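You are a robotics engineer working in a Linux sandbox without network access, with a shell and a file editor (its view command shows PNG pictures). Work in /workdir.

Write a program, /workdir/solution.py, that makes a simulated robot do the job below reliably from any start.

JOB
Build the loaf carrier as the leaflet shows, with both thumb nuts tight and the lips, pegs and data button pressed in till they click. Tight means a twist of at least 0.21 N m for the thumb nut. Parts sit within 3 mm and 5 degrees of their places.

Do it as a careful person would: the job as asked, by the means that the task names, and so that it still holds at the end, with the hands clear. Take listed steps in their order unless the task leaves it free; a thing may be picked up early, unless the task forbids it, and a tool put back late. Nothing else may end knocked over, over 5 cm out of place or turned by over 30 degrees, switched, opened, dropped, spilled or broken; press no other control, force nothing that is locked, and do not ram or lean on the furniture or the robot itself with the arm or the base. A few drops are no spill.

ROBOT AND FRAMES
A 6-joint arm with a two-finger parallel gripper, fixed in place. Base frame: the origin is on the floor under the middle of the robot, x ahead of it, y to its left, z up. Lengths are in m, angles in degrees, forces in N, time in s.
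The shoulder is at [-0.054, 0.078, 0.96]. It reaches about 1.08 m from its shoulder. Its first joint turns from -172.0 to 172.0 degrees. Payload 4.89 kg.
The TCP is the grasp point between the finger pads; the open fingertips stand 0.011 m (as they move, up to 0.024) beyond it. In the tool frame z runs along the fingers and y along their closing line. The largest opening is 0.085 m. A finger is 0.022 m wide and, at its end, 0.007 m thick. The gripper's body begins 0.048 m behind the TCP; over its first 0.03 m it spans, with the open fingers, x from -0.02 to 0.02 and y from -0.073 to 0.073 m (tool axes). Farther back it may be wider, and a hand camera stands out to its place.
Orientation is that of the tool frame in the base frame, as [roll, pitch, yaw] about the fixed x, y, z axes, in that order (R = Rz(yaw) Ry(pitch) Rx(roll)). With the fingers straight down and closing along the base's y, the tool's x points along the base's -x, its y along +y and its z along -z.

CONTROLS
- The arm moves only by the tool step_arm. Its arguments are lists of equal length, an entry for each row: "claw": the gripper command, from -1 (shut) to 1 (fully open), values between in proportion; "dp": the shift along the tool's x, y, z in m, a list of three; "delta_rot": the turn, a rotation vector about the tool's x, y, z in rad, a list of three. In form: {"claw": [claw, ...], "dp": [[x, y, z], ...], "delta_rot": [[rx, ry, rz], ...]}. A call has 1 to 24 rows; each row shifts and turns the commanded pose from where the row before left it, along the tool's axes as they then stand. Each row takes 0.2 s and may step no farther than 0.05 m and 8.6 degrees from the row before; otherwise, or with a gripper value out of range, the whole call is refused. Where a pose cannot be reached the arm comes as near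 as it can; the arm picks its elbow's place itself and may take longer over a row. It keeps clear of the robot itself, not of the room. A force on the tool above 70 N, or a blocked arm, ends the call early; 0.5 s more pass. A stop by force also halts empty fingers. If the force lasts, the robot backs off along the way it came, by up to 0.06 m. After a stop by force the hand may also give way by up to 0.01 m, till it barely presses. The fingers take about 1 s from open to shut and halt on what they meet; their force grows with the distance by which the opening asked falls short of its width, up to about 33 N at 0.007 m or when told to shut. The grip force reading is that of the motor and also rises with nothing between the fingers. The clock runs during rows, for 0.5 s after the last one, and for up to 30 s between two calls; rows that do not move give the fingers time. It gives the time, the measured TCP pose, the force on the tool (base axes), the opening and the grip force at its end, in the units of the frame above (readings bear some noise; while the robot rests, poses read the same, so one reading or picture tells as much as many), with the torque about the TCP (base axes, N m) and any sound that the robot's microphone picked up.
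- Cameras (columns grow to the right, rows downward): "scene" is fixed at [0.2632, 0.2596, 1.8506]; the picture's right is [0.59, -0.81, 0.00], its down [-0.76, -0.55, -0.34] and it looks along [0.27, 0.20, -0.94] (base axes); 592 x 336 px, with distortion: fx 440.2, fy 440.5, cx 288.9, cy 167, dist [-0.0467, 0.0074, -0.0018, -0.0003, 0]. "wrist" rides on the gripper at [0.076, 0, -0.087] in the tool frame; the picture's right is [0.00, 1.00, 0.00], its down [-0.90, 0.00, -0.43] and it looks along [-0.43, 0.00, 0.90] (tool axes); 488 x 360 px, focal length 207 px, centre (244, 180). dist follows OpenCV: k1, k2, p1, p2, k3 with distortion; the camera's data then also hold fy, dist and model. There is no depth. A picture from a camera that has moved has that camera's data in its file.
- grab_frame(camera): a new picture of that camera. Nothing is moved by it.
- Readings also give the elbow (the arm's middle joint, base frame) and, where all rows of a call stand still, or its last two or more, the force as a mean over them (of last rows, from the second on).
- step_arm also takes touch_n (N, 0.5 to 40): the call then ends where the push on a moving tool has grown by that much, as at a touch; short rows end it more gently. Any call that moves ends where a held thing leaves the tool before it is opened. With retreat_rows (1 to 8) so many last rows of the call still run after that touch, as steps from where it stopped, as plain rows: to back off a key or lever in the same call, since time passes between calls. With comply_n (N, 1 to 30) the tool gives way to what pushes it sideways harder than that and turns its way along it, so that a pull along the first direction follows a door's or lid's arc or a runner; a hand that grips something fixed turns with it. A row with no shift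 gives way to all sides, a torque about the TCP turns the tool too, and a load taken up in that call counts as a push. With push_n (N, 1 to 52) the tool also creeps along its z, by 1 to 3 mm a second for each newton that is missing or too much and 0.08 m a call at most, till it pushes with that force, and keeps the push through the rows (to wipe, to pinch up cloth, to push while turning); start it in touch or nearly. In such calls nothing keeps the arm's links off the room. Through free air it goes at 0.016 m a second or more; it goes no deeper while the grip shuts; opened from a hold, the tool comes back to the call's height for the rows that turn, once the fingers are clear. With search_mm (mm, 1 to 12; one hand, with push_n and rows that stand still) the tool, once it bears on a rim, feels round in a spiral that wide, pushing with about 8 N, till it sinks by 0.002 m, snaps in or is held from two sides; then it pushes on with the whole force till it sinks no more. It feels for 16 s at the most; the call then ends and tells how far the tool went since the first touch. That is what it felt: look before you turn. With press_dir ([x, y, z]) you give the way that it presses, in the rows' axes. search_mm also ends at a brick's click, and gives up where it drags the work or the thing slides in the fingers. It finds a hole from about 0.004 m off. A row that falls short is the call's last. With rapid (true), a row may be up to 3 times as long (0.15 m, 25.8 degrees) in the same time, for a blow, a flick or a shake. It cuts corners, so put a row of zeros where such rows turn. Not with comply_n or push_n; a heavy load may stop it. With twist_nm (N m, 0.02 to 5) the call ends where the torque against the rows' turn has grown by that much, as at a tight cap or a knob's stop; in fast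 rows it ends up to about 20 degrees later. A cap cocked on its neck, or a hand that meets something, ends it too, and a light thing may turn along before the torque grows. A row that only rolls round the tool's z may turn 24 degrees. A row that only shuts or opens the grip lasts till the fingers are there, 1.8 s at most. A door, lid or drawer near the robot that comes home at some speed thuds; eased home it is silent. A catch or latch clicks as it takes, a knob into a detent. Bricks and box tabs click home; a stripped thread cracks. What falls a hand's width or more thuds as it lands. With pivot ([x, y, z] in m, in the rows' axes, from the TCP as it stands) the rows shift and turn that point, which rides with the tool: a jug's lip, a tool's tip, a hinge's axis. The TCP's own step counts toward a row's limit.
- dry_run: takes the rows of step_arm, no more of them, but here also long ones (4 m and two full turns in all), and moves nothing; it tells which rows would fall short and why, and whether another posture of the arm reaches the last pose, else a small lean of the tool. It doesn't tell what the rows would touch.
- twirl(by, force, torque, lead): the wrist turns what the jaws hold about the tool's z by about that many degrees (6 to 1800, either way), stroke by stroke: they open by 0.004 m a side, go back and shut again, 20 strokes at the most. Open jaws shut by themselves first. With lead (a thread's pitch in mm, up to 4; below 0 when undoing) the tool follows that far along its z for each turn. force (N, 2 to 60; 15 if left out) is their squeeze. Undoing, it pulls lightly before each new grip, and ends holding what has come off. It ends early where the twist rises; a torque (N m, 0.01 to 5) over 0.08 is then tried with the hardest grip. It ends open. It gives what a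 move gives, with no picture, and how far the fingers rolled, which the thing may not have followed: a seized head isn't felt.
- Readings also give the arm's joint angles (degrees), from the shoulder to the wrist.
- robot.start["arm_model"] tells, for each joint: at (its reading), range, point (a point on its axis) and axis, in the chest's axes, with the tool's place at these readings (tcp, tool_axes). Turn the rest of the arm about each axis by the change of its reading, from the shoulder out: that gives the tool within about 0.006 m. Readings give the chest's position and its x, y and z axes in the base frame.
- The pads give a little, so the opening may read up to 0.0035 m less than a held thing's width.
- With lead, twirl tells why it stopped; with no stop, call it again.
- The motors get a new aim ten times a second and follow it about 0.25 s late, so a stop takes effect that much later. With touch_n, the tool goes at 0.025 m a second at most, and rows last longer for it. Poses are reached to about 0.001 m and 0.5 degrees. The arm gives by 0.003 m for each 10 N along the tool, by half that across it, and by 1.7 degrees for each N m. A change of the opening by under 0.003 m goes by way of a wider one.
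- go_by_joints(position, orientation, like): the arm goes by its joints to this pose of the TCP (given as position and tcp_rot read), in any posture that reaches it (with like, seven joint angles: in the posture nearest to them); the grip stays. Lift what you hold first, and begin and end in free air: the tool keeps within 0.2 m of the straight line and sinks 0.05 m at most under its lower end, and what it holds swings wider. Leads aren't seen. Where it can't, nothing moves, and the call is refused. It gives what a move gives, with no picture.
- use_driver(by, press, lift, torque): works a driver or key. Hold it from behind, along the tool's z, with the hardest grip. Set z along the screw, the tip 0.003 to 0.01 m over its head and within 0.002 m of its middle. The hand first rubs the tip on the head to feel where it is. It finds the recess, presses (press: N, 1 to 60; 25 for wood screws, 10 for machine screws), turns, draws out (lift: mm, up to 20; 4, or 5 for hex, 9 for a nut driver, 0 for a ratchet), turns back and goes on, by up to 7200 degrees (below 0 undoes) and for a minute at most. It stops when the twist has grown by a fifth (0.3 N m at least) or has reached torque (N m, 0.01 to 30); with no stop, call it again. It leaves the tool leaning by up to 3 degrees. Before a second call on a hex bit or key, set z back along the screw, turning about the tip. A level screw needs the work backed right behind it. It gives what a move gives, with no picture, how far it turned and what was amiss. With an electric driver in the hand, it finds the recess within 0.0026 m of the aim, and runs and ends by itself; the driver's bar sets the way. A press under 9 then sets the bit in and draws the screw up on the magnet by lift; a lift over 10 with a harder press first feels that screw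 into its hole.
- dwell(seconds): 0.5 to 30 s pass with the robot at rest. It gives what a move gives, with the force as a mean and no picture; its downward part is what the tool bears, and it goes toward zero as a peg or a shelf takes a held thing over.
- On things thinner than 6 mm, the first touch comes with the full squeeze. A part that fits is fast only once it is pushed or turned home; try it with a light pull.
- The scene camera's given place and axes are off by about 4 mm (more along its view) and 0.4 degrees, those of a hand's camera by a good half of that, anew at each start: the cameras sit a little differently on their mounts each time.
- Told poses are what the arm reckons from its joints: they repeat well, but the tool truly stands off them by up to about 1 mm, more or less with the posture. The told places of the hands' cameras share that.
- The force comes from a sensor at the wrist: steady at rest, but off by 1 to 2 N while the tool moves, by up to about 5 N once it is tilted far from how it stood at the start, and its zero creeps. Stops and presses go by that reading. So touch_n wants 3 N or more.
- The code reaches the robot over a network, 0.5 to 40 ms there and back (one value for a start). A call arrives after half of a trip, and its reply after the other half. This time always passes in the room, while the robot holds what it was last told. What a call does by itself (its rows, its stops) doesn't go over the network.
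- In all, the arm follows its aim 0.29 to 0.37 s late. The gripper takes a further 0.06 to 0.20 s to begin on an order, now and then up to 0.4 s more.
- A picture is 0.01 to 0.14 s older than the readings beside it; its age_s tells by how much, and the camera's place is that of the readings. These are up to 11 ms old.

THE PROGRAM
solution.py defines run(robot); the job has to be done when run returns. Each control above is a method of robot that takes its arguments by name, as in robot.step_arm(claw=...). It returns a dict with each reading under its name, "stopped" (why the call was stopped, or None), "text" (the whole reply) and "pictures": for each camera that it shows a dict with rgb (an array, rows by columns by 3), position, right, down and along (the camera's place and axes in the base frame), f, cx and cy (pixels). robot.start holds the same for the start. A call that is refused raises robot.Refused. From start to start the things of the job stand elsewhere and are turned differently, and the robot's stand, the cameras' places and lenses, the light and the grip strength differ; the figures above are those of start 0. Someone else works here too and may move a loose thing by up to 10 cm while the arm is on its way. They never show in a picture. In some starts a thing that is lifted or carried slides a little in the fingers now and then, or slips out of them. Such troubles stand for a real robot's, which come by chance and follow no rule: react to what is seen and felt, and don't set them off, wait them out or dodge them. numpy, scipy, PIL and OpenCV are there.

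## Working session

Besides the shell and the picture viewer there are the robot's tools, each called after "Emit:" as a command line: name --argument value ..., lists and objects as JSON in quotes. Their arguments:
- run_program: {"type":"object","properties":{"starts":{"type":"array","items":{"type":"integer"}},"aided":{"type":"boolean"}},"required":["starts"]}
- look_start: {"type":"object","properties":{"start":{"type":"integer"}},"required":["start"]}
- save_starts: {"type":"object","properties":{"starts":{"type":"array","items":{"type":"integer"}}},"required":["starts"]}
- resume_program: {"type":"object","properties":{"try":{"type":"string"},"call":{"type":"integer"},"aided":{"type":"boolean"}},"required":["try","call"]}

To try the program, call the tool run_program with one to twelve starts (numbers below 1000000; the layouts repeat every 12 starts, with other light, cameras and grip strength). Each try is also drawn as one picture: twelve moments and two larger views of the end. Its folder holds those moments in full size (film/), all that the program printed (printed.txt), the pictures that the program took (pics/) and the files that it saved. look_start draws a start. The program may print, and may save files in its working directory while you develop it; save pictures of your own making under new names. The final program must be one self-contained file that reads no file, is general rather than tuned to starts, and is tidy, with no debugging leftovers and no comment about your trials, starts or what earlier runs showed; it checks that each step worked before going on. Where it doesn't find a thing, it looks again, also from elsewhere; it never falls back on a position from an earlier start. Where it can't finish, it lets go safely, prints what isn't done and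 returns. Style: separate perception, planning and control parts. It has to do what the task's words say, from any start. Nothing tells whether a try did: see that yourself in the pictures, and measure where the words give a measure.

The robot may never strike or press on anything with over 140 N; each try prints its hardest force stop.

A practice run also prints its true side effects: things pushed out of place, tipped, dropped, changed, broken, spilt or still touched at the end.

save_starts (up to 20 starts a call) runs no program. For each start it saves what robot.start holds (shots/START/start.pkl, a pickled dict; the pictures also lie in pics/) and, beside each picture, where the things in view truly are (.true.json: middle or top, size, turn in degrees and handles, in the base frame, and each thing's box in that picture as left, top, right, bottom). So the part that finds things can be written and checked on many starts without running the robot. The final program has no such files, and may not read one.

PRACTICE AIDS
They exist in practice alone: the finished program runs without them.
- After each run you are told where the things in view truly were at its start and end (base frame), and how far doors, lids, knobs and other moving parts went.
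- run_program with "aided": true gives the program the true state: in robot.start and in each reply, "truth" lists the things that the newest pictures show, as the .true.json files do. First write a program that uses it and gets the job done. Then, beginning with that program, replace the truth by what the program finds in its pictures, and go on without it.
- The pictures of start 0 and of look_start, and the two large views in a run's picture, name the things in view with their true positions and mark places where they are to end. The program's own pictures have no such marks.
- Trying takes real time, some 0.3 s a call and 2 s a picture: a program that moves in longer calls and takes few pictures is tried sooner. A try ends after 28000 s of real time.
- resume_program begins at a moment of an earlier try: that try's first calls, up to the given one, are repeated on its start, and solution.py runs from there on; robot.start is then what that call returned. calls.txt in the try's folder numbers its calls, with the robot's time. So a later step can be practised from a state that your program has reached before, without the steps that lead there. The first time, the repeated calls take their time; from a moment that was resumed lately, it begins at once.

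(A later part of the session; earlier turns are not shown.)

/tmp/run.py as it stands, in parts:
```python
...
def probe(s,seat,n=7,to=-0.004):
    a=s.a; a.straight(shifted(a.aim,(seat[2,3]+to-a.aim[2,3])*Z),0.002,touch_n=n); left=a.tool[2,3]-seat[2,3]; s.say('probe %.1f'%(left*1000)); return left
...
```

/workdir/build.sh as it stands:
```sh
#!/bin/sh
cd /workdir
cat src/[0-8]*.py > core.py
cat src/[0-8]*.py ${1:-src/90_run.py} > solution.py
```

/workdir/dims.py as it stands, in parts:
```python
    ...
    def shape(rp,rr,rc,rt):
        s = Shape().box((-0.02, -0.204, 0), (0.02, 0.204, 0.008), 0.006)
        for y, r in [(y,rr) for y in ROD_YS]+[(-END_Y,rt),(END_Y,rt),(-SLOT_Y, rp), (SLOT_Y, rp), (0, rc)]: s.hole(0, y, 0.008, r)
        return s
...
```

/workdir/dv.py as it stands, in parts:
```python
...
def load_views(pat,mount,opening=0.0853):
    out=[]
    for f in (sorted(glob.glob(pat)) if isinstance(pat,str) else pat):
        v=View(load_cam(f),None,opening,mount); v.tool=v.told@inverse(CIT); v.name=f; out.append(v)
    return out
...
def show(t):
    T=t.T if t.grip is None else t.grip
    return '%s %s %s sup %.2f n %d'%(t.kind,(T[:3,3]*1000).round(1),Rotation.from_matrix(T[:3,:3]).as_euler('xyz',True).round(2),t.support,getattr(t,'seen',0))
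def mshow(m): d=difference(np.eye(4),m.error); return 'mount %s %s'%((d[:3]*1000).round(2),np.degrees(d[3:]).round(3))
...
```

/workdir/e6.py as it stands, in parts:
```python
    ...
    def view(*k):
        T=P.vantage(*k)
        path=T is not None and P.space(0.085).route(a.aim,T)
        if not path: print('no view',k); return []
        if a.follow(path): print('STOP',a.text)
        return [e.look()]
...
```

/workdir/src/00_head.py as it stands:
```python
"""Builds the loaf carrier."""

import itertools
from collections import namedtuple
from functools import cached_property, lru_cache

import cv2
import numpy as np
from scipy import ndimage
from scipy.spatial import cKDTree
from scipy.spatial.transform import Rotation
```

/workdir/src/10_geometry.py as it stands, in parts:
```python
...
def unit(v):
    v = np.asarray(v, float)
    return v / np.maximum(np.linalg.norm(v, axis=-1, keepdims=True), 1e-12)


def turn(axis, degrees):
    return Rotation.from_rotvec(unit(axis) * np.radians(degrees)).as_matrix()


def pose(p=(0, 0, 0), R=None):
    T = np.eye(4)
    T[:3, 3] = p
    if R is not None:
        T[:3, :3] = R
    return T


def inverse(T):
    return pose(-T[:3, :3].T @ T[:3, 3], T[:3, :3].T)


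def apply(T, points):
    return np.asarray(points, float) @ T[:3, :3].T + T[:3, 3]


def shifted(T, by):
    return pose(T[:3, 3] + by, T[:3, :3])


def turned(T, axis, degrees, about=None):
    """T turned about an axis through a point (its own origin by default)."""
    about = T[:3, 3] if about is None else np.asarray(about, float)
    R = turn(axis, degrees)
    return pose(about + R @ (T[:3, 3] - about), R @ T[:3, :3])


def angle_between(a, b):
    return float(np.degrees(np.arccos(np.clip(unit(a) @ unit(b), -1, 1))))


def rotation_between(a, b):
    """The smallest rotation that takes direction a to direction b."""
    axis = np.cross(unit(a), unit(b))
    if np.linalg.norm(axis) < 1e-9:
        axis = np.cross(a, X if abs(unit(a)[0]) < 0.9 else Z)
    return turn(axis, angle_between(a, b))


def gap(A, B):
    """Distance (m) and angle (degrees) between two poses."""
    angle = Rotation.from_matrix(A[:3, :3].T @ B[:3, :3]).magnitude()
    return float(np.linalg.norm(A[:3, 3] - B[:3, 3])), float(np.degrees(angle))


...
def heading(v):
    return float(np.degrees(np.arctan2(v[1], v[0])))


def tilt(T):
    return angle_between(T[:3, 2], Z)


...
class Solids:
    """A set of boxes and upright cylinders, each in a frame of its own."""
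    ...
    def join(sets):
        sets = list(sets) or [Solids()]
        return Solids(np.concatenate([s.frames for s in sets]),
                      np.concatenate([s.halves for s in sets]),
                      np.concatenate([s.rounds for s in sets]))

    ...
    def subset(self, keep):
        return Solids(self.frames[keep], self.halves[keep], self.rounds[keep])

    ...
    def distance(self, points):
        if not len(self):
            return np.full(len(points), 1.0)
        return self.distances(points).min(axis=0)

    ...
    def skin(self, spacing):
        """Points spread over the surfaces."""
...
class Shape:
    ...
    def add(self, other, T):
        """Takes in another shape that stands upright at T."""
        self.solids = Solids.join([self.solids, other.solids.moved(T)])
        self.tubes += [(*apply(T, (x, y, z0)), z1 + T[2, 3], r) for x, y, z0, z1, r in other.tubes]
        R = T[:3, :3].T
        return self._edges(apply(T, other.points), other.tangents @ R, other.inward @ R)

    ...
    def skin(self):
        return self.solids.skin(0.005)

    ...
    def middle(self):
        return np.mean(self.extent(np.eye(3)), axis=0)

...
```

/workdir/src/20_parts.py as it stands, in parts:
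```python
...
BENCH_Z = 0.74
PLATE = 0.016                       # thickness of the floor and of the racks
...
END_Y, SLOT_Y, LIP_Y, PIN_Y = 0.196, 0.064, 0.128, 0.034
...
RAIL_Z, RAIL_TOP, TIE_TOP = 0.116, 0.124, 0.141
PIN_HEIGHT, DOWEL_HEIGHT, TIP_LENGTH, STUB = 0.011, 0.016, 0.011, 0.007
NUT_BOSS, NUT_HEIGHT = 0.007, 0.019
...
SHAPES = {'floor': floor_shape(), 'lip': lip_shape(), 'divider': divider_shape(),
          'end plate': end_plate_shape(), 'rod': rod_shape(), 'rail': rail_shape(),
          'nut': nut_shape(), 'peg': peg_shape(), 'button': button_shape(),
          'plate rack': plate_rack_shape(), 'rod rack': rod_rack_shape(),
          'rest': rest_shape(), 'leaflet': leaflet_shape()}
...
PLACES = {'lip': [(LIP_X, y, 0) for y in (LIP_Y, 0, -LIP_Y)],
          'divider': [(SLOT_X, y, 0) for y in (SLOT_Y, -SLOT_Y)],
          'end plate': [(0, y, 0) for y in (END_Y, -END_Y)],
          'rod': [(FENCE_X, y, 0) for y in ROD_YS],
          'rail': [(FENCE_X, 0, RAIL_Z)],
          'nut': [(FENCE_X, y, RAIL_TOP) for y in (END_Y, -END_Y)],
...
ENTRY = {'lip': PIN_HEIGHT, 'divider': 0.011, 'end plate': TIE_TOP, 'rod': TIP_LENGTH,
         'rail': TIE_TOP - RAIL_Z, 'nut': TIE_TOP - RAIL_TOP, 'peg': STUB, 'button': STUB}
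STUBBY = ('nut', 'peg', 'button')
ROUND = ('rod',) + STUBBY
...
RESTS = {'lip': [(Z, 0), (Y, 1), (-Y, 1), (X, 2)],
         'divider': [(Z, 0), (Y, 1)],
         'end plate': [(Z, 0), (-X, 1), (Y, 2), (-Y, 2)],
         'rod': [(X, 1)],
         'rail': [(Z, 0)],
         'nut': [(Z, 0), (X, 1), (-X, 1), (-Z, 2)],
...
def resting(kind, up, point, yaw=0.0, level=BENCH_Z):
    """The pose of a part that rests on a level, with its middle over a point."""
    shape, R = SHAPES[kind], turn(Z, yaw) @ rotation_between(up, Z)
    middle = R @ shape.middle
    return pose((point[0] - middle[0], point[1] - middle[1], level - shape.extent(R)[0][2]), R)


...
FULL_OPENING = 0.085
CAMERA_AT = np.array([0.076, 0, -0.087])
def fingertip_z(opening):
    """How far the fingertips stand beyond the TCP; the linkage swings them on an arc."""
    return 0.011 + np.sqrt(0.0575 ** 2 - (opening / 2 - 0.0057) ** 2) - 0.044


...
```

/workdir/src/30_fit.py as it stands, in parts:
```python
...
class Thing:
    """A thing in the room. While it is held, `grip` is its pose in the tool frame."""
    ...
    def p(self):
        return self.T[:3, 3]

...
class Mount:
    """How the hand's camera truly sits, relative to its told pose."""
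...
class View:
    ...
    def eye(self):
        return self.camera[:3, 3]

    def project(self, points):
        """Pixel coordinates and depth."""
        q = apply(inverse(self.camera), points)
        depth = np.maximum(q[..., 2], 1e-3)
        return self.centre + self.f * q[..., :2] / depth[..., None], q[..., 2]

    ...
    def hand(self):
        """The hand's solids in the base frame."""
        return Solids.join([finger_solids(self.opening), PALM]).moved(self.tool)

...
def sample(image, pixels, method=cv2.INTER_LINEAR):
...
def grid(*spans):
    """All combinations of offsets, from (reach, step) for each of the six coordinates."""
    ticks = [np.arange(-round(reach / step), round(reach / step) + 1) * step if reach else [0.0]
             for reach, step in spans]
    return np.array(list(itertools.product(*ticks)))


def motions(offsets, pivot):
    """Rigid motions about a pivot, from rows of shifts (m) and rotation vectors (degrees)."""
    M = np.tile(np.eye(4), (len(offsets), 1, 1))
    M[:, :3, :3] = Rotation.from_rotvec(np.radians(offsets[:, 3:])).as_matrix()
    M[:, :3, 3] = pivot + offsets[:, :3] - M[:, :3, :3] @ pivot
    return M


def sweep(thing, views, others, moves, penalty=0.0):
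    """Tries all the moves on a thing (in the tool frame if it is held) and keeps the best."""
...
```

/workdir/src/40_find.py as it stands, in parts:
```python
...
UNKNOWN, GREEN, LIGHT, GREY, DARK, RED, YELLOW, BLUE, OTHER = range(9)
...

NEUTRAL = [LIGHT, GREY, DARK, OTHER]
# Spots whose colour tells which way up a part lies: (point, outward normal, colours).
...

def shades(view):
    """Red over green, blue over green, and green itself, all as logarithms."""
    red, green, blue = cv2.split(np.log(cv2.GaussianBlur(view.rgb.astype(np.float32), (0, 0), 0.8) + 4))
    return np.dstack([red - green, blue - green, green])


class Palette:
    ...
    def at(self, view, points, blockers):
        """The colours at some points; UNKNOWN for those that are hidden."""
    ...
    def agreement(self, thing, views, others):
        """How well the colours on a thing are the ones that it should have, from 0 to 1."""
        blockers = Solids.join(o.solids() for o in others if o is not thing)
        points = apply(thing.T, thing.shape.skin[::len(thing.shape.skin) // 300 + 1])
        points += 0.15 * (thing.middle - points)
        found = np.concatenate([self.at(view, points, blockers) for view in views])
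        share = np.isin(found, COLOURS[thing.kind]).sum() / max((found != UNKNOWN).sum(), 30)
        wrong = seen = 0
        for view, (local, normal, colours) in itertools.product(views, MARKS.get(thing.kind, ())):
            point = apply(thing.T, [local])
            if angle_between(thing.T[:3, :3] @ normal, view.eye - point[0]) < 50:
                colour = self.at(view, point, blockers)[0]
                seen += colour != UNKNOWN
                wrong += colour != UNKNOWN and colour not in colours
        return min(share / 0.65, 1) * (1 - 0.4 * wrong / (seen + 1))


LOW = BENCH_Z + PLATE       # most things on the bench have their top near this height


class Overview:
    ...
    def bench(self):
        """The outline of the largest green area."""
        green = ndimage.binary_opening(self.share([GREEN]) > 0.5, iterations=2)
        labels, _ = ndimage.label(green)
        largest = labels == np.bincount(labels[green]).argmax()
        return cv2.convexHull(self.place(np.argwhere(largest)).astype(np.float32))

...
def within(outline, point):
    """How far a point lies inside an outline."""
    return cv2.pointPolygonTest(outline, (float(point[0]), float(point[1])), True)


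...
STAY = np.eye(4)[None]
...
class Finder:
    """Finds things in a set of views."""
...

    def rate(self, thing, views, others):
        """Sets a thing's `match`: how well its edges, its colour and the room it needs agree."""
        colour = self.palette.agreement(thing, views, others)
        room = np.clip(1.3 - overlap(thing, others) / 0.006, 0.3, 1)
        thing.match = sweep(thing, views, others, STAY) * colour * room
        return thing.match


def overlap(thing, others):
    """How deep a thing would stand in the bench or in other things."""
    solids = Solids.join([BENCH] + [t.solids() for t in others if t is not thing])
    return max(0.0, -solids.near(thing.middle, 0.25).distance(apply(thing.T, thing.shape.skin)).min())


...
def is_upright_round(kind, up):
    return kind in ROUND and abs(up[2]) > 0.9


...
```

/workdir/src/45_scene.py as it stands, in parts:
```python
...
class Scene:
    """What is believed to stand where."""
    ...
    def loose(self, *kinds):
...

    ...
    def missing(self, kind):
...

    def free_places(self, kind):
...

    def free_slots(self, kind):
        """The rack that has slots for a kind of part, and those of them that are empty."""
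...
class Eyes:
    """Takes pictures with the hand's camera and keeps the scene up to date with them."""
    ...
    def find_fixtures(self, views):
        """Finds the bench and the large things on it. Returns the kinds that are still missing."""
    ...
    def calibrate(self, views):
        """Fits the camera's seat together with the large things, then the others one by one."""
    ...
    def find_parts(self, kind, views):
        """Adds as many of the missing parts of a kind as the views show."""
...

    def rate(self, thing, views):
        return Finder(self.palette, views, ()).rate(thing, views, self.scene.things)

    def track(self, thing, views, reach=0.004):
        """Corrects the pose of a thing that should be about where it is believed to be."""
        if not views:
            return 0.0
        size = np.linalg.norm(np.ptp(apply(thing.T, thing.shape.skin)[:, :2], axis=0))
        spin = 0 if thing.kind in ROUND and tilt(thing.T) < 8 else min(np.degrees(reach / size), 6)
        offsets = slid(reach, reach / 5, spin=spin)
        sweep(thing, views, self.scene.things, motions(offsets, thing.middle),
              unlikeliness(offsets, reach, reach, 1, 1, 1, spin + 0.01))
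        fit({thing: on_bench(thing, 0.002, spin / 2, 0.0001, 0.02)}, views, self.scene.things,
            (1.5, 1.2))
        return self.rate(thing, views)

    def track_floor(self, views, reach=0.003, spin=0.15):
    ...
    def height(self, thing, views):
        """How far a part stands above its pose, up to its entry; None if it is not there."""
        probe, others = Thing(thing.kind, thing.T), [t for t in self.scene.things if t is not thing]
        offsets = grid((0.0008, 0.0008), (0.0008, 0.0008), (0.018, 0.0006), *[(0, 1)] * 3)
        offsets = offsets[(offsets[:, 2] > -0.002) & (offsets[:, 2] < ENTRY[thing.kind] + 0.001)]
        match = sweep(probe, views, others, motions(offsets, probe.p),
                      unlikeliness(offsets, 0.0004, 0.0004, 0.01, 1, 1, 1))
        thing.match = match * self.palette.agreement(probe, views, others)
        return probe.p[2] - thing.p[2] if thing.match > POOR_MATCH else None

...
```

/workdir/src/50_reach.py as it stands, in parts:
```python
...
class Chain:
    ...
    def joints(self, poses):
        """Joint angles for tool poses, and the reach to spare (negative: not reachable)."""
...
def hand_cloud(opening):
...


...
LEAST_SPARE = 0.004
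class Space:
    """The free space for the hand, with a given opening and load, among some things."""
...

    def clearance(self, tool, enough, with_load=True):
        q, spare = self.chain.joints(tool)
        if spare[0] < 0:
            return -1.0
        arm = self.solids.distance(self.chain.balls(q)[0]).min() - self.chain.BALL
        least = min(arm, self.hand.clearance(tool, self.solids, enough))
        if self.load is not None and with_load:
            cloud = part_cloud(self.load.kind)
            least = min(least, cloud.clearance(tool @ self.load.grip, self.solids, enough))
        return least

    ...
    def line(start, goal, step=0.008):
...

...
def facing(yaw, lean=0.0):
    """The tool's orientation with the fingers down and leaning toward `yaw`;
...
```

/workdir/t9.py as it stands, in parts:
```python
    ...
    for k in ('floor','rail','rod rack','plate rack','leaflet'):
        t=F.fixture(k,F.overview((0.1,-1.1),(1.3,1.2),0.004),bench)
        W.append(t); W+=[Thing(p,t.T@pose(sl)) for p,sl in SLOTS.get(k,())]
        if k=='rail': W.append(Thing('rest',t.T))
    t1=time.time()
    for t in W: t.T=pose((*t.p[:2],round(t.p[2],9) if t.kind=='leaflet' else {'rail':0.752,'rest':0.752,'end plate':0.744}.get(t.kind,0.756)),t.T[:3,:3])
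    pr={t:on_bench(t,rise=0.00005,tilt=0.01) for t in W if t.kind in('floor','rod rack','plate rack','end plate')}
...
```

```bash
cd /workdir; cat > src/60_grasps.py <<'E'
# ======================================================================
# Planning, part 2: how to hold a part and how to put it in its place
# ======================================================================

BACK_OFF = 0.045        # the straight way along the fingers to and from a part
PULL_OUT = 0.018        # the straight lift that frees a part from its rack
HOVER = 0.02            # height of the last look over the entry
RELEASE = 0.004         # how far each finger opens to let go
SIGHT_SLANT = 6.0       # degrees between the fingers and the middle of the camera's free view

Hold = namedtuple('Hold', 'cost tool width lean')
Pick = namedtuple('Pick', 'cost tool opening spin')
Site = namedtuple('Site', 'base goals entry')       # goals are poses on a base thing, if any
Drop = namedtuple('Drop', 'cost goal spin')
Move = namedtuple('Move', 'cost thing pick hold site')


def _holds(anchors, closings, width, bites, lean_cost, approach=-Z):
    """Tool poses in a part's frame. The pads close on an anchor and reach past it by a bite."""
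    leans = [0] + [k * a for a in (7, 15, 25, 35, 45, 55, 70, 90, 120, 135, 150) for k in (1, -1)]
    holds = []
    for (anchor, cost), y, lean, bite in itertools.product(anchors, closings, leans + [180], bites):
        z = turn(y, lean) @ approach
        tcp = np.array(anchor) - z * (fingertip_z(width) - bite)
        cost += lean_cost * abs(lean) + 300 * (bites[0] - bite)
        holds.append(Hold(cost, pose(tcp, np.stack([np.cross(y, z), y, z], 1)), width,
                          angle_between(z, -Z)))
    return holds


HOLDS = {kind: sorted(holds, key=lambda h: h.cost) for kind, holds in {
    'lip': _holds([((0, y, 0.009), 100 * abs(y)) for y in (0, -0.015, 0.015, -0.03, 0.03)],
                  [X], 0.014, (0.006, 0.003, 0.0, -0.003), 0.05)
    + _holds([((0, y, 0.008), 3) for y in (-0.03, 0.03)], [Z], 0.016, (0.0, -0.003), 0.02, -X),
    'divider': _holds([((0, 0, 0.056), 0), ((-0.024, 0, 0.05), 1), ((0.024, 0, 0.05), 1)],
                      [Y], 0.01, (0.012, 0.006), 0.02)
    + _holds([((0, 0, 0.042), 5)], [X], 0.08, (0.0, -0.003, -0.006), 0.02),
    'end plate': _holds([((0.009, 0, 0.096), 0), ((-0.004, 0, 0.098), 0.4), ((0.045, 0, 0.098), 1.5),
                         ((-0.046, 0, 0.056), 3), ((-0.053, 0, 0.063), 5), ((0, 0, 0.07), 4)],
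                        [Y, -Y], 0.016, (0.016, 0.011, 0.006), 0.015)
    + [h for side in (Y, -Y) for h in
       _holds([((-0.04, 0, 0.038), 6)], [Z, -Z], 0.076, (0.0, -0.003), 0.02, side)],
    'rod': _holds([((0, 0, 0.098), 0), ((0, 0, 0.07), 2)], [Y], 0.012,
                  (0.014, 0.005, 0.0, -0.003, -0.005), 0.05),
    'rail': _holds([((0, y, 0.004), 100 * abs(y)) for y in (0, -0.02, 0.02)],
                   [X], 0.04, (0.008, 0.004, 0.002), 0.1),
    'nut': _holds([((0, 0, 0.013), 0)], [Y], 0.032, (0.006, 0.003, 0.0, -0.003), 0.05),
    'peg': _holds([((0, 0, 0.0205), 0)], [Y], 0.02, (0.0175, 0.008, 0.004, 0.001), 0.05),
    'button': _holds([((0, 0, 0.009), 0)], [Y], 0.024, (0.006, 0.003, 0.0), 0.05),
}.items()}


@lru_cache(maxsize=None)
def symmetries(kind):
    """The motions, in a part's frame, that leave it as it is."""
    spins = range(0, 360, 15) if kind in ROUND else (0,) if kind == 'end plate' else (0, 180)
    ends = [np.eye(4)] + [pose((0, 0, RAIL_Z), turn(X, 180))] * (kind == 'rod')
    return np.array([pose(R=turn(Z, a)) @ end for end in ends for a in spins])


def backed(tool, by=BACK_OFF):
    return shifted(tool, -by * tool[:3, 2])


def aligned(grip, hold):
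    """A part's pose in the tool frame once the closing pads have squared and centred it."""
    anchor = apply(hold.tool, PINCH)
    R = rotation_between(grip[:3, :3] @ hold.tool[:3, 1], Y) @ grip[:3, :3]
    return pose(apply(grip, anchor) * (1, 0, 1) - R @ anchor, R)


def frame_of(site):
    return site.base.T if site.base else np.eye(4)


def from_above(tools, sideways):
    """Tells which tool poses point downward enough, with their closing line about level."""
    return (tools[..., 2, 2] < -0.3) & (np.abs(tools[..., 2, 1]) < sideways)


class Planner:
    """Chooses grasps and places among the things as they are believed to stand."""

    def __init__(self, chain, things):
        self.chain, self.things = chain, things

    def space(self, opening, load=None, without=()):
        return Space(self.chain, [t for t in self.things if t not in without], opening, load)

    def vantage(self, target, distance, yaw, lean):
        """A pose from which the camera sees a target, along a line that leans toward `yaw`."""
        space = self.space(FULL_OPENING)
        changes = sorted(itertools.product((0, 1, 2, 4), (0, 1, -1, 2, -2, 4, -4), (0, 1, -1, 2, 3)),
                         key=lambda c: np.abs(c).sum())
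        for farther, swing, slant in changes:
            R = facing(yaw + 20 * swing, lean + 12 * slant - SIGHT_SLANT)
            sight = facing(yaw + 20 * swing, lean + 12 * slant)[:, 2]
            tool = pose(target - (distance + 0.04 * farther) * sight - R @ CAMERA_AT, R)
            if self.chain.spare(tool)[0] > 0.012 and space.clearance(tool, 0.03) >= 0.03:
                return tool
        return None

    def _strain(self, tools, lift):
        """A cost for poses near the end of the arm's reach (infinite beyond it), and a
        small one that keeps the last joint near the middle of its range."""
        q, spare = self.chain.joints(tools)
        for by in (-BACK_OFF * tools[:, :3, 2], lift * Z):
            moved = tools.copy()
            moved[:, :3, 3] += by
            spare = np.minimum(spare, self.chain.spare(moved))
        cost = 150 * np.maximum(0.02 - spare, 0) + 0.1 * np.abs(q[:, 5])
        cost += 3 * np.maximum(np.abs(q[:, 5]) - 2.6, 0)
        return np.where(spare > LEAST_SPARE, cost, np.inf)

    @staticmethod
    def _tightness(space, tool, way):
        """A cost for little room round the hand at a pose and on its way; infinite for none."""
        if space.clearance(tool, 0.001, False) < 0.001:
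            return np.inf
        least = 0.008
        for T in [shifted(tool, 0.005 * Z)] + way:
            least = space.clearance(T, least, False)
            if least < 0.0012:
                return np.inf
        return 5 * (1 - least / 0.008) ** 2

    def pick(self, thing, hold, bound=np.inf, skews=(0,)):
        """The best way to come at a thing for a given hold, or None."""
        spins = symmetries(thing.kind)
        spins = spins[from_above(thing.T @ spins @ hold.tool, 0.65)]
        options = [(turned(T, Z, skew, apply(T, PINCH)), skew, S)
                   for S, T in zip(spins, thing.T @ spins @ hold.tool) for skew in skews]
        if not options:
            return None
        costs = self._strain(np.array([T for T, *_ in options]), PULL_OUT)
        costs += [0.25 * abs(skew) + 0.3 * (1 + T[2, 2]) + 3 * abs(T[2, 1]) for T, skew, _ in options]
        if costs.min() >= bound:
            return None
        best, own = None, thing.solids()
        most = (FULL_OPENING - hold.width) / 2
        margins = sorted({min(m, most) for m in (0.016, 0.011, 0.008, 0.005, 0.003)}, reverse=True)
        shut = self.space(hold.width, without=[thing])
        for i in np.argsort(costs):
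            tool, skew, spin = options[i]
            if costs[i] >= bound:
                break
            if any(shut.clearance(shifted(tool, h * Z), 0.001) < 0.001 for h in (0, PULL_OUT)):
                continue
            way = [backed(tool, by) for by in (0.015, 0.03, BACK_OFF)]
            for margin in margins:
                if margin > 0.008 and not skew:
                    continue
                space = shut.opened(hold.width + 2 * margin)
                room = min(space.hand.clearance(T, own, 0.008) for T in (tool, way[0]))
                cost = costs[i] + 3 * (1 - room / 0.008) ** 2 if room > 0.002 else np.inf
                if cost < bound:
                    cost += self._tightness(space, tool, way)
                if cost < bound:
                    bound, best = cost, Pick(cost, tool, hold.width + 2 * margin, spin)
        return best

    def _drops(self, kind, grip, site):
        """The tool poses within reach that put a held part on a goal, cheapest first."""
        spins = symmetries(kind)
        tools = frame_of(site) @ np.array(site.goals)[:, None] @ spins @ inverse(grip)
        index = np.argwhere(from_above(tools, 0.2))
        tools = tools[tuple(index.T)]
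        costs = self._strain(tools, site.entry + HOVER) + 0.01 * index[:, 0]
        costs += 3 * np.abs(tools[:, 2, 1])
        return [(tools[i], Drop(costs[i], site.goals[index[i, 0]], spins[index[i, 1]]))
                for i in np.argsort(costs) if np.isfinite(costs[i])]

    def drop(self, thing, grip, width, site, bound=np.inf):
        """The best way to put a thing, held with a grip, on one of a site's goals; or None."""
        shut, best = self.space(width, without=[thing]), None
        space = shut.opened(min(width + 2 * RELEASE, FULL_OPENING))
        for tool, option in self._drops(thing.kind, grip, site):
            if option.cost >= bound:
                break
            if shut.clearance(tool, 0.001) >= 0.001:
                way = [backed(tool, by) for by in (0.02, BACK_OFF)]
                way += [shifted(tool, h * Z) for h in np.arange(site.entry + HOVER, 0.01, -0.03)]
                cost = option.cost + self._tightness(space, tool, way)
                if cost < bound:
                    bound, best = cost, option._replace(cost=cost)
        return best

    def move(self, thing, site, max_lean=180, skews=(0,), bound=np.inf):
        """The cheapest way to take a thing to a site, or None."""
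        best = None
        for hold in HOLDS[thing.kind] if site.goals else ():
            if hold.cost >= bound - 0.3:
                break
            grip = inverse(hold.tool)
            if (hold.lean > max_lean + 0.1 or id(hold) in thing.failed
                    or not self._drops(thing.kind, grip, site)):
                continue
            pick = self.pick(thing, hold, bound - hold.cost, skews)
            drop = pick and self.drop(thing, grip, hold.width, site, bound - hold.cost - pick.cost)
            if drop:
                bound = hold.cost + pick.cost + drop.cost
                best = Move(bound, thing, pick, hold, site)
        return best

    def reach_for(self, point, opening, bite, leans, without=()):
        """A pose with room round it whose fingertips reach past a point by a bite, or None."""
        space, outward = self.space(opening, without=without), heading(point - self.chain.base)
        for lean, swing in itertools.product(leans, (0, 30, -30, 60, -60, 90, -90, 135, -135)):
            R = facing(outward + swing, lean)
            tool = pose(point + (bite - fingertip_z(opening)) * R[:, 2], R)
            way = [backed(tool, by) for by in (0.015, 0.03, BACK_OFF)]
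            if self._strain(tool[None], 0)[0] < 2 and self._tightness(space, tool, way) < 1.5:
                return tool
        return None


E
python - <<'P'
s=open('/workdir/src/50_reach.py').read()
s=s.replace('''    def clearance(self, tool, enough, with_load=True):''','''    def opened(self, opening):
        other = copy.copy(self)
        other.hand = hand_cloud(opening)
        return other

    def clearance(self, tool, enough, with_load=True):''')
open('/workdir/src/50_reach.py','w').write(s)
s=open('/workdir/src/00_head.py').read()
s=s.replace('import itertools','import copy\nimport itertools')
open('/workdir/src/00_head.py','w').write(s)
P
cat > src/65_strategy.py <<'E'
# ======================================================================
# Planning, part 3: what to move next, and where to
# ======================================================================

MAX_LEAN = {'lip': 35, 'divider': 45, 'end plate': 55, 'rod': 55, 'rail': 15, 'nut': 0,
            'peg': 55, 'button': 55}
EASY = 4.0              # the cost of a move that is not worth preparing for
SKEWS = (0, 5, -5, 10, -10, 20, -20, 30, -30)
GYRATION = 0.044        # m^2; how the floor shares a pull between sliding and turning

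Drag = namedtuple('Drag', 'rod shift poses')


def rank(thing):
    """The quarter turns that a part needs to be upright; half a turn more if it leans."""
    up = thing.T[2, :3]
    if thing.kind in ROUND:
        up = np.array([np.hypot(*up[:2]), 0, abs(up[2]) if thing.kind == 'rod' else up[2]])
    angle, turns = min((angle_between(up, way), turns) for way, turns in RESTS[thing.kind] + [(Z, 0)])
    return turns + 0.5 * (angle > 6)


def dragged(T, point, shift, step=0.004):
    """The floor's poses while one of its points is pulled along a straight line."""
    count = int(np.linalg.norm(shift) / step) + 1
    for _ in range(count):
        side = np.cross(Z, T[:3, :3] @ point)
        spin = side @ shift / count / (GYRATION + side @ side)
        T = shifted(turned(T, Z, np.degrees(spin)), shift / count - spin * side)
        yield T


class Strategy:
    """Decides on the next move."""

    def __init__(self, planner, scene):
        self.planner, self.scene, self.chain = planner, scene, planner.chain

    @staticmethod
    def carrier(scene, kind):
        return Site(scene.floor, scene.free_places(kind), ENTRY[kind])

    def toward_carrier(self, kind):
        """A move that mounts a part of a kind or prepares for that; None if there is none."""
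        site, hard = self.carrier(self.scene, kind), []
        things = sorted(self.scene.loose(kind), key=lambda t: (
            len(t.failed), rank(t), np.linalg.norm((t.p - self.chain.base)[:2])))
        free = [t for t in things if not self.burdens(t)]
        for thing in free:
            move = None if kind == 'nut' and rank(thing) else self.planner.move(thing, site, MAX_LEAN[kind])
            if move and move.cost < EASY:
                return move
            hard += [move] if move else []
        best = min(hard, key=lambda m: m.cost, default=None)
        if best and best.cost < 2 * EASY:
            return best
        in_the_way = (other for thing in things for other in self.burdens(thing) or self.neighbours(thing))
        return (next(filter(None, map(self.parking, in_the_way)), None) or best
                or next(filter(None, map(self.parking, things)), None))

    def _small(self, without):
        return [t for t in self.scene.loose('lip', 'rod', *STUBBY) if t is not without]

    def burdens(self, thing):
        """The small parts that lie on a thing."""
        lifted = Thing(thing.kind, shifted(thing.T, 0.006 * Z))
        return [t for t in self._small(thing) if t.middle[2] > thing.middle[2]
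                and overlap(t, [lifted]) > overlap(t, [thing]) + 0.0015]

    def neighbours(self, thing):
        """The small parts so near a thing that they may be in the fingers' way."""
        return [t for t in self._small(thing) if t.kind != 'rod'
                and thing.solids().distance(apply(t.T, t.shape.skin)).min() < 0.025]

    # ---- setting parts aside --------------------------------------------

    def parking(self, thing):
        """A move to a place where a part is easier to take, or None."""
        for skews, site in itertools.product(((0,), SKEWS), self.parking_sites(thing)):
            move = self.planner.move(thing, site, skews=skews)
            if move:
                return move
        return None

    def parking_sites(self, thing):
        """Empty slots of its rack, then free spots of the bench; the more upright the sooner."""
        rack, slots = self.scene.free_slots(thing.kind)
        near = [T for T in slots if self._upright_reach(apply(rack.T @ T, (0, 0, 0.12))) > 0.01]
        sites = [Site(rack, near, min(ENTRY[thing.kind], 0.012))] if near else []
        spots = self.free_spots(thing)
        for turns in range(3 if thing.grip is not None else int(np.ceil(rank(thing))) + 1):
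            ups = [up for up, r in RESTS[thing.kind] if r == turns]
            goals = [resting(thing.kind, up, spot, yaw) for spot in spots for up in ups
                     for yaw in ((0,) if is_upright_round(thing.kind, up) else range(0, 360, 45))]
            if turns:
                goals = list(itertools.islice((T for T in goals if self._can_right(thing, T)), 8))
            sites += [Site(None, goals, 0.0)] if goals else []
        return sites

    def _can_right(self, thing, T):
        """Tells whether a part that rests at T can be taken with the lean for a quarter turn."""
        there = Thing(thing.kind, T)
        planner = Planner(self.chain, [t for t in self.scene.things if t is not thing])
        holds = [h for h in HOLDS[thing.kind] if abs(h.lean - 45) < 1 or rank(there) > 1]
        return any(planner.pick(there, hold, EASY) for hold in holds[:40])

    def free_spots(self, thing, count=4):
        """Spots of the bench within easy reach that have room round them now and later."""
        scene = self.scene
        size = np.linalg.norm(thing.shape.skin - thing.shape.middle, axis=1).max()
        points = scene.bench.mean(axis=0)[0] + grid((0.6, 0.02), (1.0, 0.02))
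        reach = np.linalg.norm(points - self.chain.base[:2], axis=1)
        points = points[(reach > 0.36) & (reach < 0.78)]
        points = points[[within(scene.bench, p) > size + 0.035 for p in points]]
        solids = Solids.join([t.solids() for t in scene.things if t is not thing] + [self.swept()])
        room = np.min([solids.distance(np.column_stack([points, np.full(len(points), z)]))
                       for z in (LOW, LOW + 0.05)], axis=0) - size
        merit = np.minimum(room, 0.09) - 0.04 * np.linalg.norm(points - thing.middle[:2], axis=1)
        spots = []
        for i in np.argsort(-merit):
            if room[i] > 0.02 and all(np.linalg.norm(points[i] - s) > 0.06 for s in spots):
                spots.append(points[i])
        return spots[:count]

    # ---- looking ahead --------------------------------------------------

    def _upright_reach(self, point):
        return self.chain.spare(pose(point, facing(heading(point - self.chain.base))))[0]

    def _nut_reach(self, floor):
        """The reach to spare for turning each nut from straight above."""
        return [self._upright_reach(apply(floor, np.add(p, (0, 0, 0.04)))) for p in PLACES['nut']]

    def drag(self):
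        """How to pull the floor by a tie rod till both are within reach; None if they are."""
        floor = self.scene.floor
        now = self._nut_reach(floor.T)
        if min(now) > 0.008:
            return None
        rod = np.array(PLACES['nut'][np.argmin(now)]) * (1, 1, 0)
        fixed = Solids.join(t.solids() for t in self.scene.loose(*FIXTURES[1:], 'rest'))
        rim = floor.shape.solids.subset([0]).skin(0.01)
        wanted = min(0.006, fixed.distance(apply(floor.T, rim)).min() - 0.001)
        best, least = None, np.inf
        for angle in range(100, 261, 10):
            way, poses = floor.T[:3, :3] @ turn(Z, angle) @ X, []
            for T in dragged(floor.T, rod, 0.14 * way):
                if fixed.distance(apply(T, rim)).min() < wanted:
                    break
                poses.append(T)
                shift, spin = gap(floor.T, T)
                cost = shift + 0.002 * spin + 20 * max(0.018 - min(self._nut_reach(T)), 0)
                if cost < least:
                    best, least = Drag(rod, apply(T, rod) - apply(floor.T, rod), list(poses)), cost
        return best

    def swept(self):
        """The room that the floor takes up on its way to where it is to end."""
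        drag, plate = self.drag(), SHAPES['floor'].solids.subset([0])
        return Solids.join(plate.moved(T) for T in (drag.poses if drag else ()))

    def in_floors_way(self):
        swept = self.swept()
        return [t for t in self._small(None) if t.p[2] < LOW - 0.002
                and swept.distance(apply(t.T, t.shape.skin)).min() < 0.012]

    def shut_in_later(self, thing):
        """Tells whether a nut, peg or button will be hard to mount once the fence stands."""
        kinds = ('lip', 'divider', 'end plate', 'rod', 'rail')
        later = Scene([t for t in self.scene.things if t.kind not in kinds and t.place is None])
        for kind in kinds:
            later.things += [Thing(kind, self.scene.floor.T @ pose(p)) for p in PLACES[kind]]
        planner, site = Planner(self.chain, later.things), self.carrier(later, thing.kind)
        if rank(thing) and thing.kind == 'nut':
            site = Site(None, [resting('nut', Z, spot) for spot in self.free_spots(thing)], 0.0)
            return planner.move(thing, site, bound=2 * EASY) is None
        return planner.move(thing, site, MAX_LEAN[thing.kind], bound=1.5 * EASY) is None


E
./build.sh e6.py; sed -i "s/F.fixture(k,F.overview((0.1,-1.1),(1.3,1.2),0.004),bench)/Thing(k,F.fixture(k,stocked(k),F.overview((0.1,-1.1),(1.3,1.2),0.004),bench))/; s/SLOTS.get/STOCK.get/" t9.py
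python - <<'P'
s=open('/workdir/dv.py').read()
s=s.replace("return '%s %s %s sup %.2f n %d'%(t.kind,(T[:3,3]*1000).round(1),Rotation.from_matrix(T[:3,:3]).as_euler('xyz',True).round(2),t.support,getattr(t,'seen',0))","return '%s %s %s m %.2f'%(t.kind,(T[:3,3]*1000).round(1),Rotation.from_matrix(T[:3,:3]).as_euler('xyz',True).round(2),t.match)")
open('/workdir/dv.py','w').write(s)
P
cat > t10.py <<'P'
from dv import *
import time,sys,pickle
exec(open('oracle.txt').read())
class R: pass
def eyes_for(scene,m):
    e=Eyes.__new__(Eyes); e.scene,e.mount=scene,m; return e
for s in map(int,sys.argv[1:]):
    m=Mount(); A=load_views(f'runs/016_start{s}/pics/*_wrist.png',m); t0=time.time(); sc=Scene(); e=eyes_for(sc,m)
    out=e.find_fixtures(A[1:5]); e.calibrate(A); out.append('min %.2f'%min(t.match for t in sc.loose('rod','divider','rail')))
    for k in ('lip','nut','peg','button'):
        e.find_parts(k,A); n=len(PLACES[k])
        ref=[l[:2] for l in LIPS[s%12]] if k=='lip' else SMALL[s%12][{'nut':0,'peg':2,'button':4}[k]:][:n]
        for t in sc.loose(k):
            d=np.linalg.norm(np.array(ref)-t.middle[:2],axis=1).min()
            out.append('%s%s %.2f z%.0f t%.0f'%(k[:3],' BAD%.0f'%(d*1000) if d>0.009 else '',t.match,(t.middle[2]-0.74)*1000,tilt(t.T)))
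        if sc.missing(k): out.append('MISSING '+k)
    print(s,'%.0fs'%(time.time()-t0),' | '.join(out))
    pickle.dump((m.error,[(t.kind,t.T) for t in sc.things],sc.bench),open(f'/tmp/all{s}.pkl','wb'))
P
python t10.py 12 13 14 15 16 17 & python t10.py 18 19 20 21 22 23; wait
```

```text
12 18s min 0.19 | lip 0.80 z8 t0 | lip 0.69 z8 t0 | lip 0.65 z8 t0 | nut 0.74 z9 t0 | nut 0.69 z9 t0 | peg 0.72 z18 t0 | peg 0.68 z18 t0 | but 0.80 z12 t0
13 17s min 0.20 | lip 0.78 z8 t0 | lip 0.74 z7 t0 | lip 0.66 z7 t0 | nut 0.81 z9 t0 | nut 0.81 z9 t0 | peg 0.83 z17 t0 | peg 0.56 z10 t90 | but 0.86 z12 t0
14 15s min 0.19 | lip 0.79 z8 t0 | lip 0.79 z7 t0 | lip 0.68 z8 t0 | nut 0.79 z9 t0 | nut 0.70 z8 t0 | peg 0.75 z17 t0 | peg 0.72 z17 t0 | but 0.80 z11 t0
15 16s min 0.20 | lip 0.83 z8 t0 | lip 0.81 z7 t0 | lip 0.79 z8 t0 | nut 0.84 z25 t0 | nut 0.83 z9 t0 | peg 0.73 z17 t0 | peg 0.72 z17 t0 | but 0.86 z12 t0
16 18s min 0.20 | lip 0.89 z8 t0 | lip 0.88 z8 t0 | lip 0.74 z7 t0 | nut 0.80 z9 t0 | nut 0.78 z9 t0 | peg 0.77 z18 t0 | peg 0.76 z18 t0 | but 0.86 z12 t0
17 17s min 0.20 | lip 0.85 z8 t0 | lip 0.83 z7 t0 | lip 0.68 z8 t90 | nut 0.82 z26 t0 | nut 0.81 z10 t0 | peg 0.73 z18 t0 | peg 0.71 z18 t0 | but 0.87 z11 t0
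18 17s min 0.19 | lip 0.83 z7 t0 | lip 0.67 z8 t0 | lip 0.66 z8 t0 | nut 0.77 z9 t0 | nut 0.75 z11 t36 | peg 0.71 z17 t0 | peg 0.67 z17 t0 | but 0.88 z12 t0
19 16s min 0.21 | lip 0.88 z8 t0 | lip 0.84 z8 t0 | lip 0.68 z8 t0 | nut 0.73 z9 t0 | nut 0.67 z9 t0 | peg 0.73 z17 t0 | peg 0.73 z18 t0 | but 0.86 z11 t0
20 20s min 0.21 | lip 0.88 z7 t0 | lip 0.82 z7 t0 | lip 0.57 z7 t0 | nut 0.75 z25 t0 | nut 0.60 z9 t180 | peg 0.72 z17 t0 | peg 0.68 z18 t0 | but 0.83 z11 t0
21 18s min 0.19 | lip 0.86 z7 t0 | lip 0.72 z8 t0 | lip 0.59 z6 t0 | nut 0.74 z9 t0 | nut 0.67 z9 t0 | peg 0.72 z17 t0 | peg 0.69 z10 t90 | but 0.83 z11 t0
22 21s min 0.20 | lip 0.86 z7 t0 | lip 0.61 z7 t0 | lip 0.58 z8 t90 | nut 0.75 z10 t19 | nut 0.68 z9 t0 | peg 0.67 z17 t0 | peg 0.64 z18 t0 | but 0.81 z11 t0
23 18s min 0.20 | lip 0.84 z7 t0 | lip 0.78 z7 t0 | lip 0.67 z7 t0 | nut 0.82 z9 t0 | nut 0.79 z25 t0 | peg 0.75 z18 t0 | peg 0.72 z17 t0 | but 0.84 z11 t0
```

```bash
cd /workdir; python - <<'P'
s=open('src/40_find.py').read()
old=s[s.index("NEUTRAL = [LIGHT"):s.index("def shades(view)")]
new='''# Spots that tell which way up a part lies: (spot, a point beside it, normal, whether they differ).
MARKS = {'lip': [((x, y, z), (x, 0.7 * y, z), unit((x, 0, z - 0.008)), x == 0) for y in (-PIN_Y, PIN_Y)
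                 for x, z in ((0, 0), (0, 0.016), (-0.007, 0.008), (0.007, 0.008))],
         'nut': [mark for x in (-0.006, 0.006) for mark in
                 (((x, 0, 0), (2.1 * x, 0, NUT_BOSS), -Z, True),
                  ((1.2 * x, 0, NUT_HEIGHT), (2 * x, 0, NUT_HEIGHT), Z, False))],
         'peg': [((0, 0, -STUB), (0, 0.007, 0), -Z, True), ((0, 0, 0.028), (0, 0.005, 0.028), Z, False)],
         'button': [((0, 0, -STUB), (0, 0.009, 0), -Z, True), ((0, 0, 0.016), (0, 0.007, 0.016), Z, False)]}


'''
s=s.replace(old,new)
old=s[s.index("        for view, (local, normal, colours) in"):s.index("        return min(share / 0.65")]
new='''        for view, (*pair, normal, differ) in itertools.product(views, MARKS.get(thing.kind, ())):
            pair = apply(thing.T, pair)
            if (angle_between(thing.T[:3, :3] @ normal, view.eye - pair[0]) < 50
                    and self.at(view, pair, blockers).all()):
                a, b = np.log(sample(view.rgb, view.project(pair)[0]) + 4.0)
                seen += 1
                wrong += (np.abs(a - b).max() > 0.25) != differ
'''
s=s.replace(old,new)
old=s[s.index("    def rate(self, thing"):s.index("def overlap(thing")]
new='''    def rate(self, thing, views, others):
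        """Sets a thing's `match`: how well its edges, its colours and the room it needs agree."""
        room = np.clip(1.3 - overlap(thing, others) / 0.006, 0.3, 1)
        thing.match = room * self.palette.likeness(thing, views, others)


'''
s=s.replace(old,new)
s=s.replace('''

LOW = BENCH_Z + PLATE''','''
    def likeness(self, thing, views, others):
        """How well a thing's edges and colours agree with the views, from 0 to 1."""
        return sweep(thing, views, others, STAY) * self.agreement(thing, views, others)


LOW = BENCH_Z + PLATE''')
open('src/40_find.py','w').write(s)
s=open('src/45_scene.py').read()
s=s.replace('''    def rate(self, thing, views):
        return Finder(self.palette, views, ()).rate(thing, views, self.scene.things)

''','').replace("        return self.rate(thing, views)\n","        thing.match = self.palette.likeness(thing, views, self.scene.things)\n        return thing.match\n")
s=s.replace("thing.match = match * self.palette.agreement(probe, views, others)","thing.match = self.palette.likeness(probe, views, others)").replace("        match = sweep(probe, views, others, motions(offsets, probe.p),\n                      unlikeliness","        sweep(probe, views, others, motions(offsets, probe.p),\n              unlikeliness")
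open('src/45_scene.py','w').write(s)
P
./build.sh e6.py; python t10.py 12 13 14 15 16 17 & python t10.py 18 19 20 21 22 23; wait
```

```text
12 21s min 0.63 | lip 0.86 z8 t0 | lip 0.81 z8 t0 | lip 0.72 z8 t0 | nut 0.74 z9 t0 | nut 0.69 z9 t0 | peg 0.72 z18 t0 | peg 0.68 z18 t0 | but 0.80 z12 t0
13 22s min 0.66 | lip 0.88 z7 t0 | lip 0.84 z8 t0 | lip 0.82 z7 t0 | nut 0.81 z9 t0 | nut 0.81 z9 t0 | peg 0.83 z17 t0 | peg 0.56 z10 t90 | but 0.78 z12 t0
14 17s min 0.62 | lip 0.86 z7 t0 | lip 0.82 z8 t0 | lip 0.81 z8 t0 | nut 0.79 z9 t0 | nut 0.70 z8 t0 | peg 0.75 z17 t0 | peg 0.72 z17 t0 | but 0.80 z11 t0
15 18s min 0.67 | lip 0.88 z7 t0 | lip 0.87 z8 t0 | lip 0.83 z8 t0 | nut 0.84 z25 t0 | nut 0.83 z9 t0 | peg 0.73 z17 t0 | peg 0.72 z17 t0 | but 0.86 z12 t0
16 20s min 0.64 | lip 0.89 z8 t0 | lip 0.88 z8 t0 | lip 0.86 z7 t0 | nut 0.80 z9 t0 | nut 0.78 z9 t0 | peg 0.77 z18 t0 | peg 0.76 z18 t0 | but 0.86 z12 t0
17 19s min 0.67 | lip 0.85 z8 t0 | lip 0.85 z8 t0 | lip 0.83 z7 t0 | nut 0.82 z26 t0 | nut 0.81 z10 t0 | peg 0.73 z18 t0 | peg 0.71 z18 t0 | but 0.80 z11 t0
18 20s min 0.62 | lip 0.83 z7 t0 | lip 0.82 z8 t0 | lip 0.69 z8 t0 | nut 0.77 z9 t0 | nut 0.75 z11 t36 | peg 0.71 z17 t0 | peg 0.67 z17 t0 | but 0.88 z12 t0
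19 19s min 0.69 | lip 0.91 z8 t0 | lip 0.87 z8 t0 | lip 0.74 z8 t0 | nut 0.70 z9 t0 | nut 0.67 z9 t0 | peg 0.73 z17 t0 | peg 0.73 z18 t0 | but 0.79 z11 t0
20 22s min 0.68 | lip 0.88 z7 t0 | lip 0.86 z7 t0 | lip 0.52 z7 t0 | nut 0.75 z25 t0 | nut 0.60 z9 t180 | peg 0.72 z17 t0 | peg 0.68 z18 t0 | but 0.83 z11 t0
21 17s min 0.65 | lip 0.86 z7 t0 | lip 0.72 z8 t0 | lip 0.64 z6 t0 | nut 0.69 z9 t0 | nut 0.67 z9 t0 | peg 0.72 z17 t0 | peg 0.69 z10 t90 | but 0.83 z11 t0
22 20s min 0.63 | lip 0.86 z7 t0 | lip 0.79 z7 t0 | lip 0.74 z8 t0 | nut 0.74 z10 t19 | nut 0.68 z9 t0 | peg 0.67 z17 t0 | peg 0.64 z18 t0 | but 0.81 z11 t0
23 20s min 0.67 | lip 0.84 z7 t0 | lip 0.83 z7 t0 | lip 0.67 z7 t0 | nut 0.82 z9 t0 | nut 0.79 z25 t0 | peg 0.75 z18 t0 | peg 0.72 z17 t0 | but 0.84 z11 t0
```

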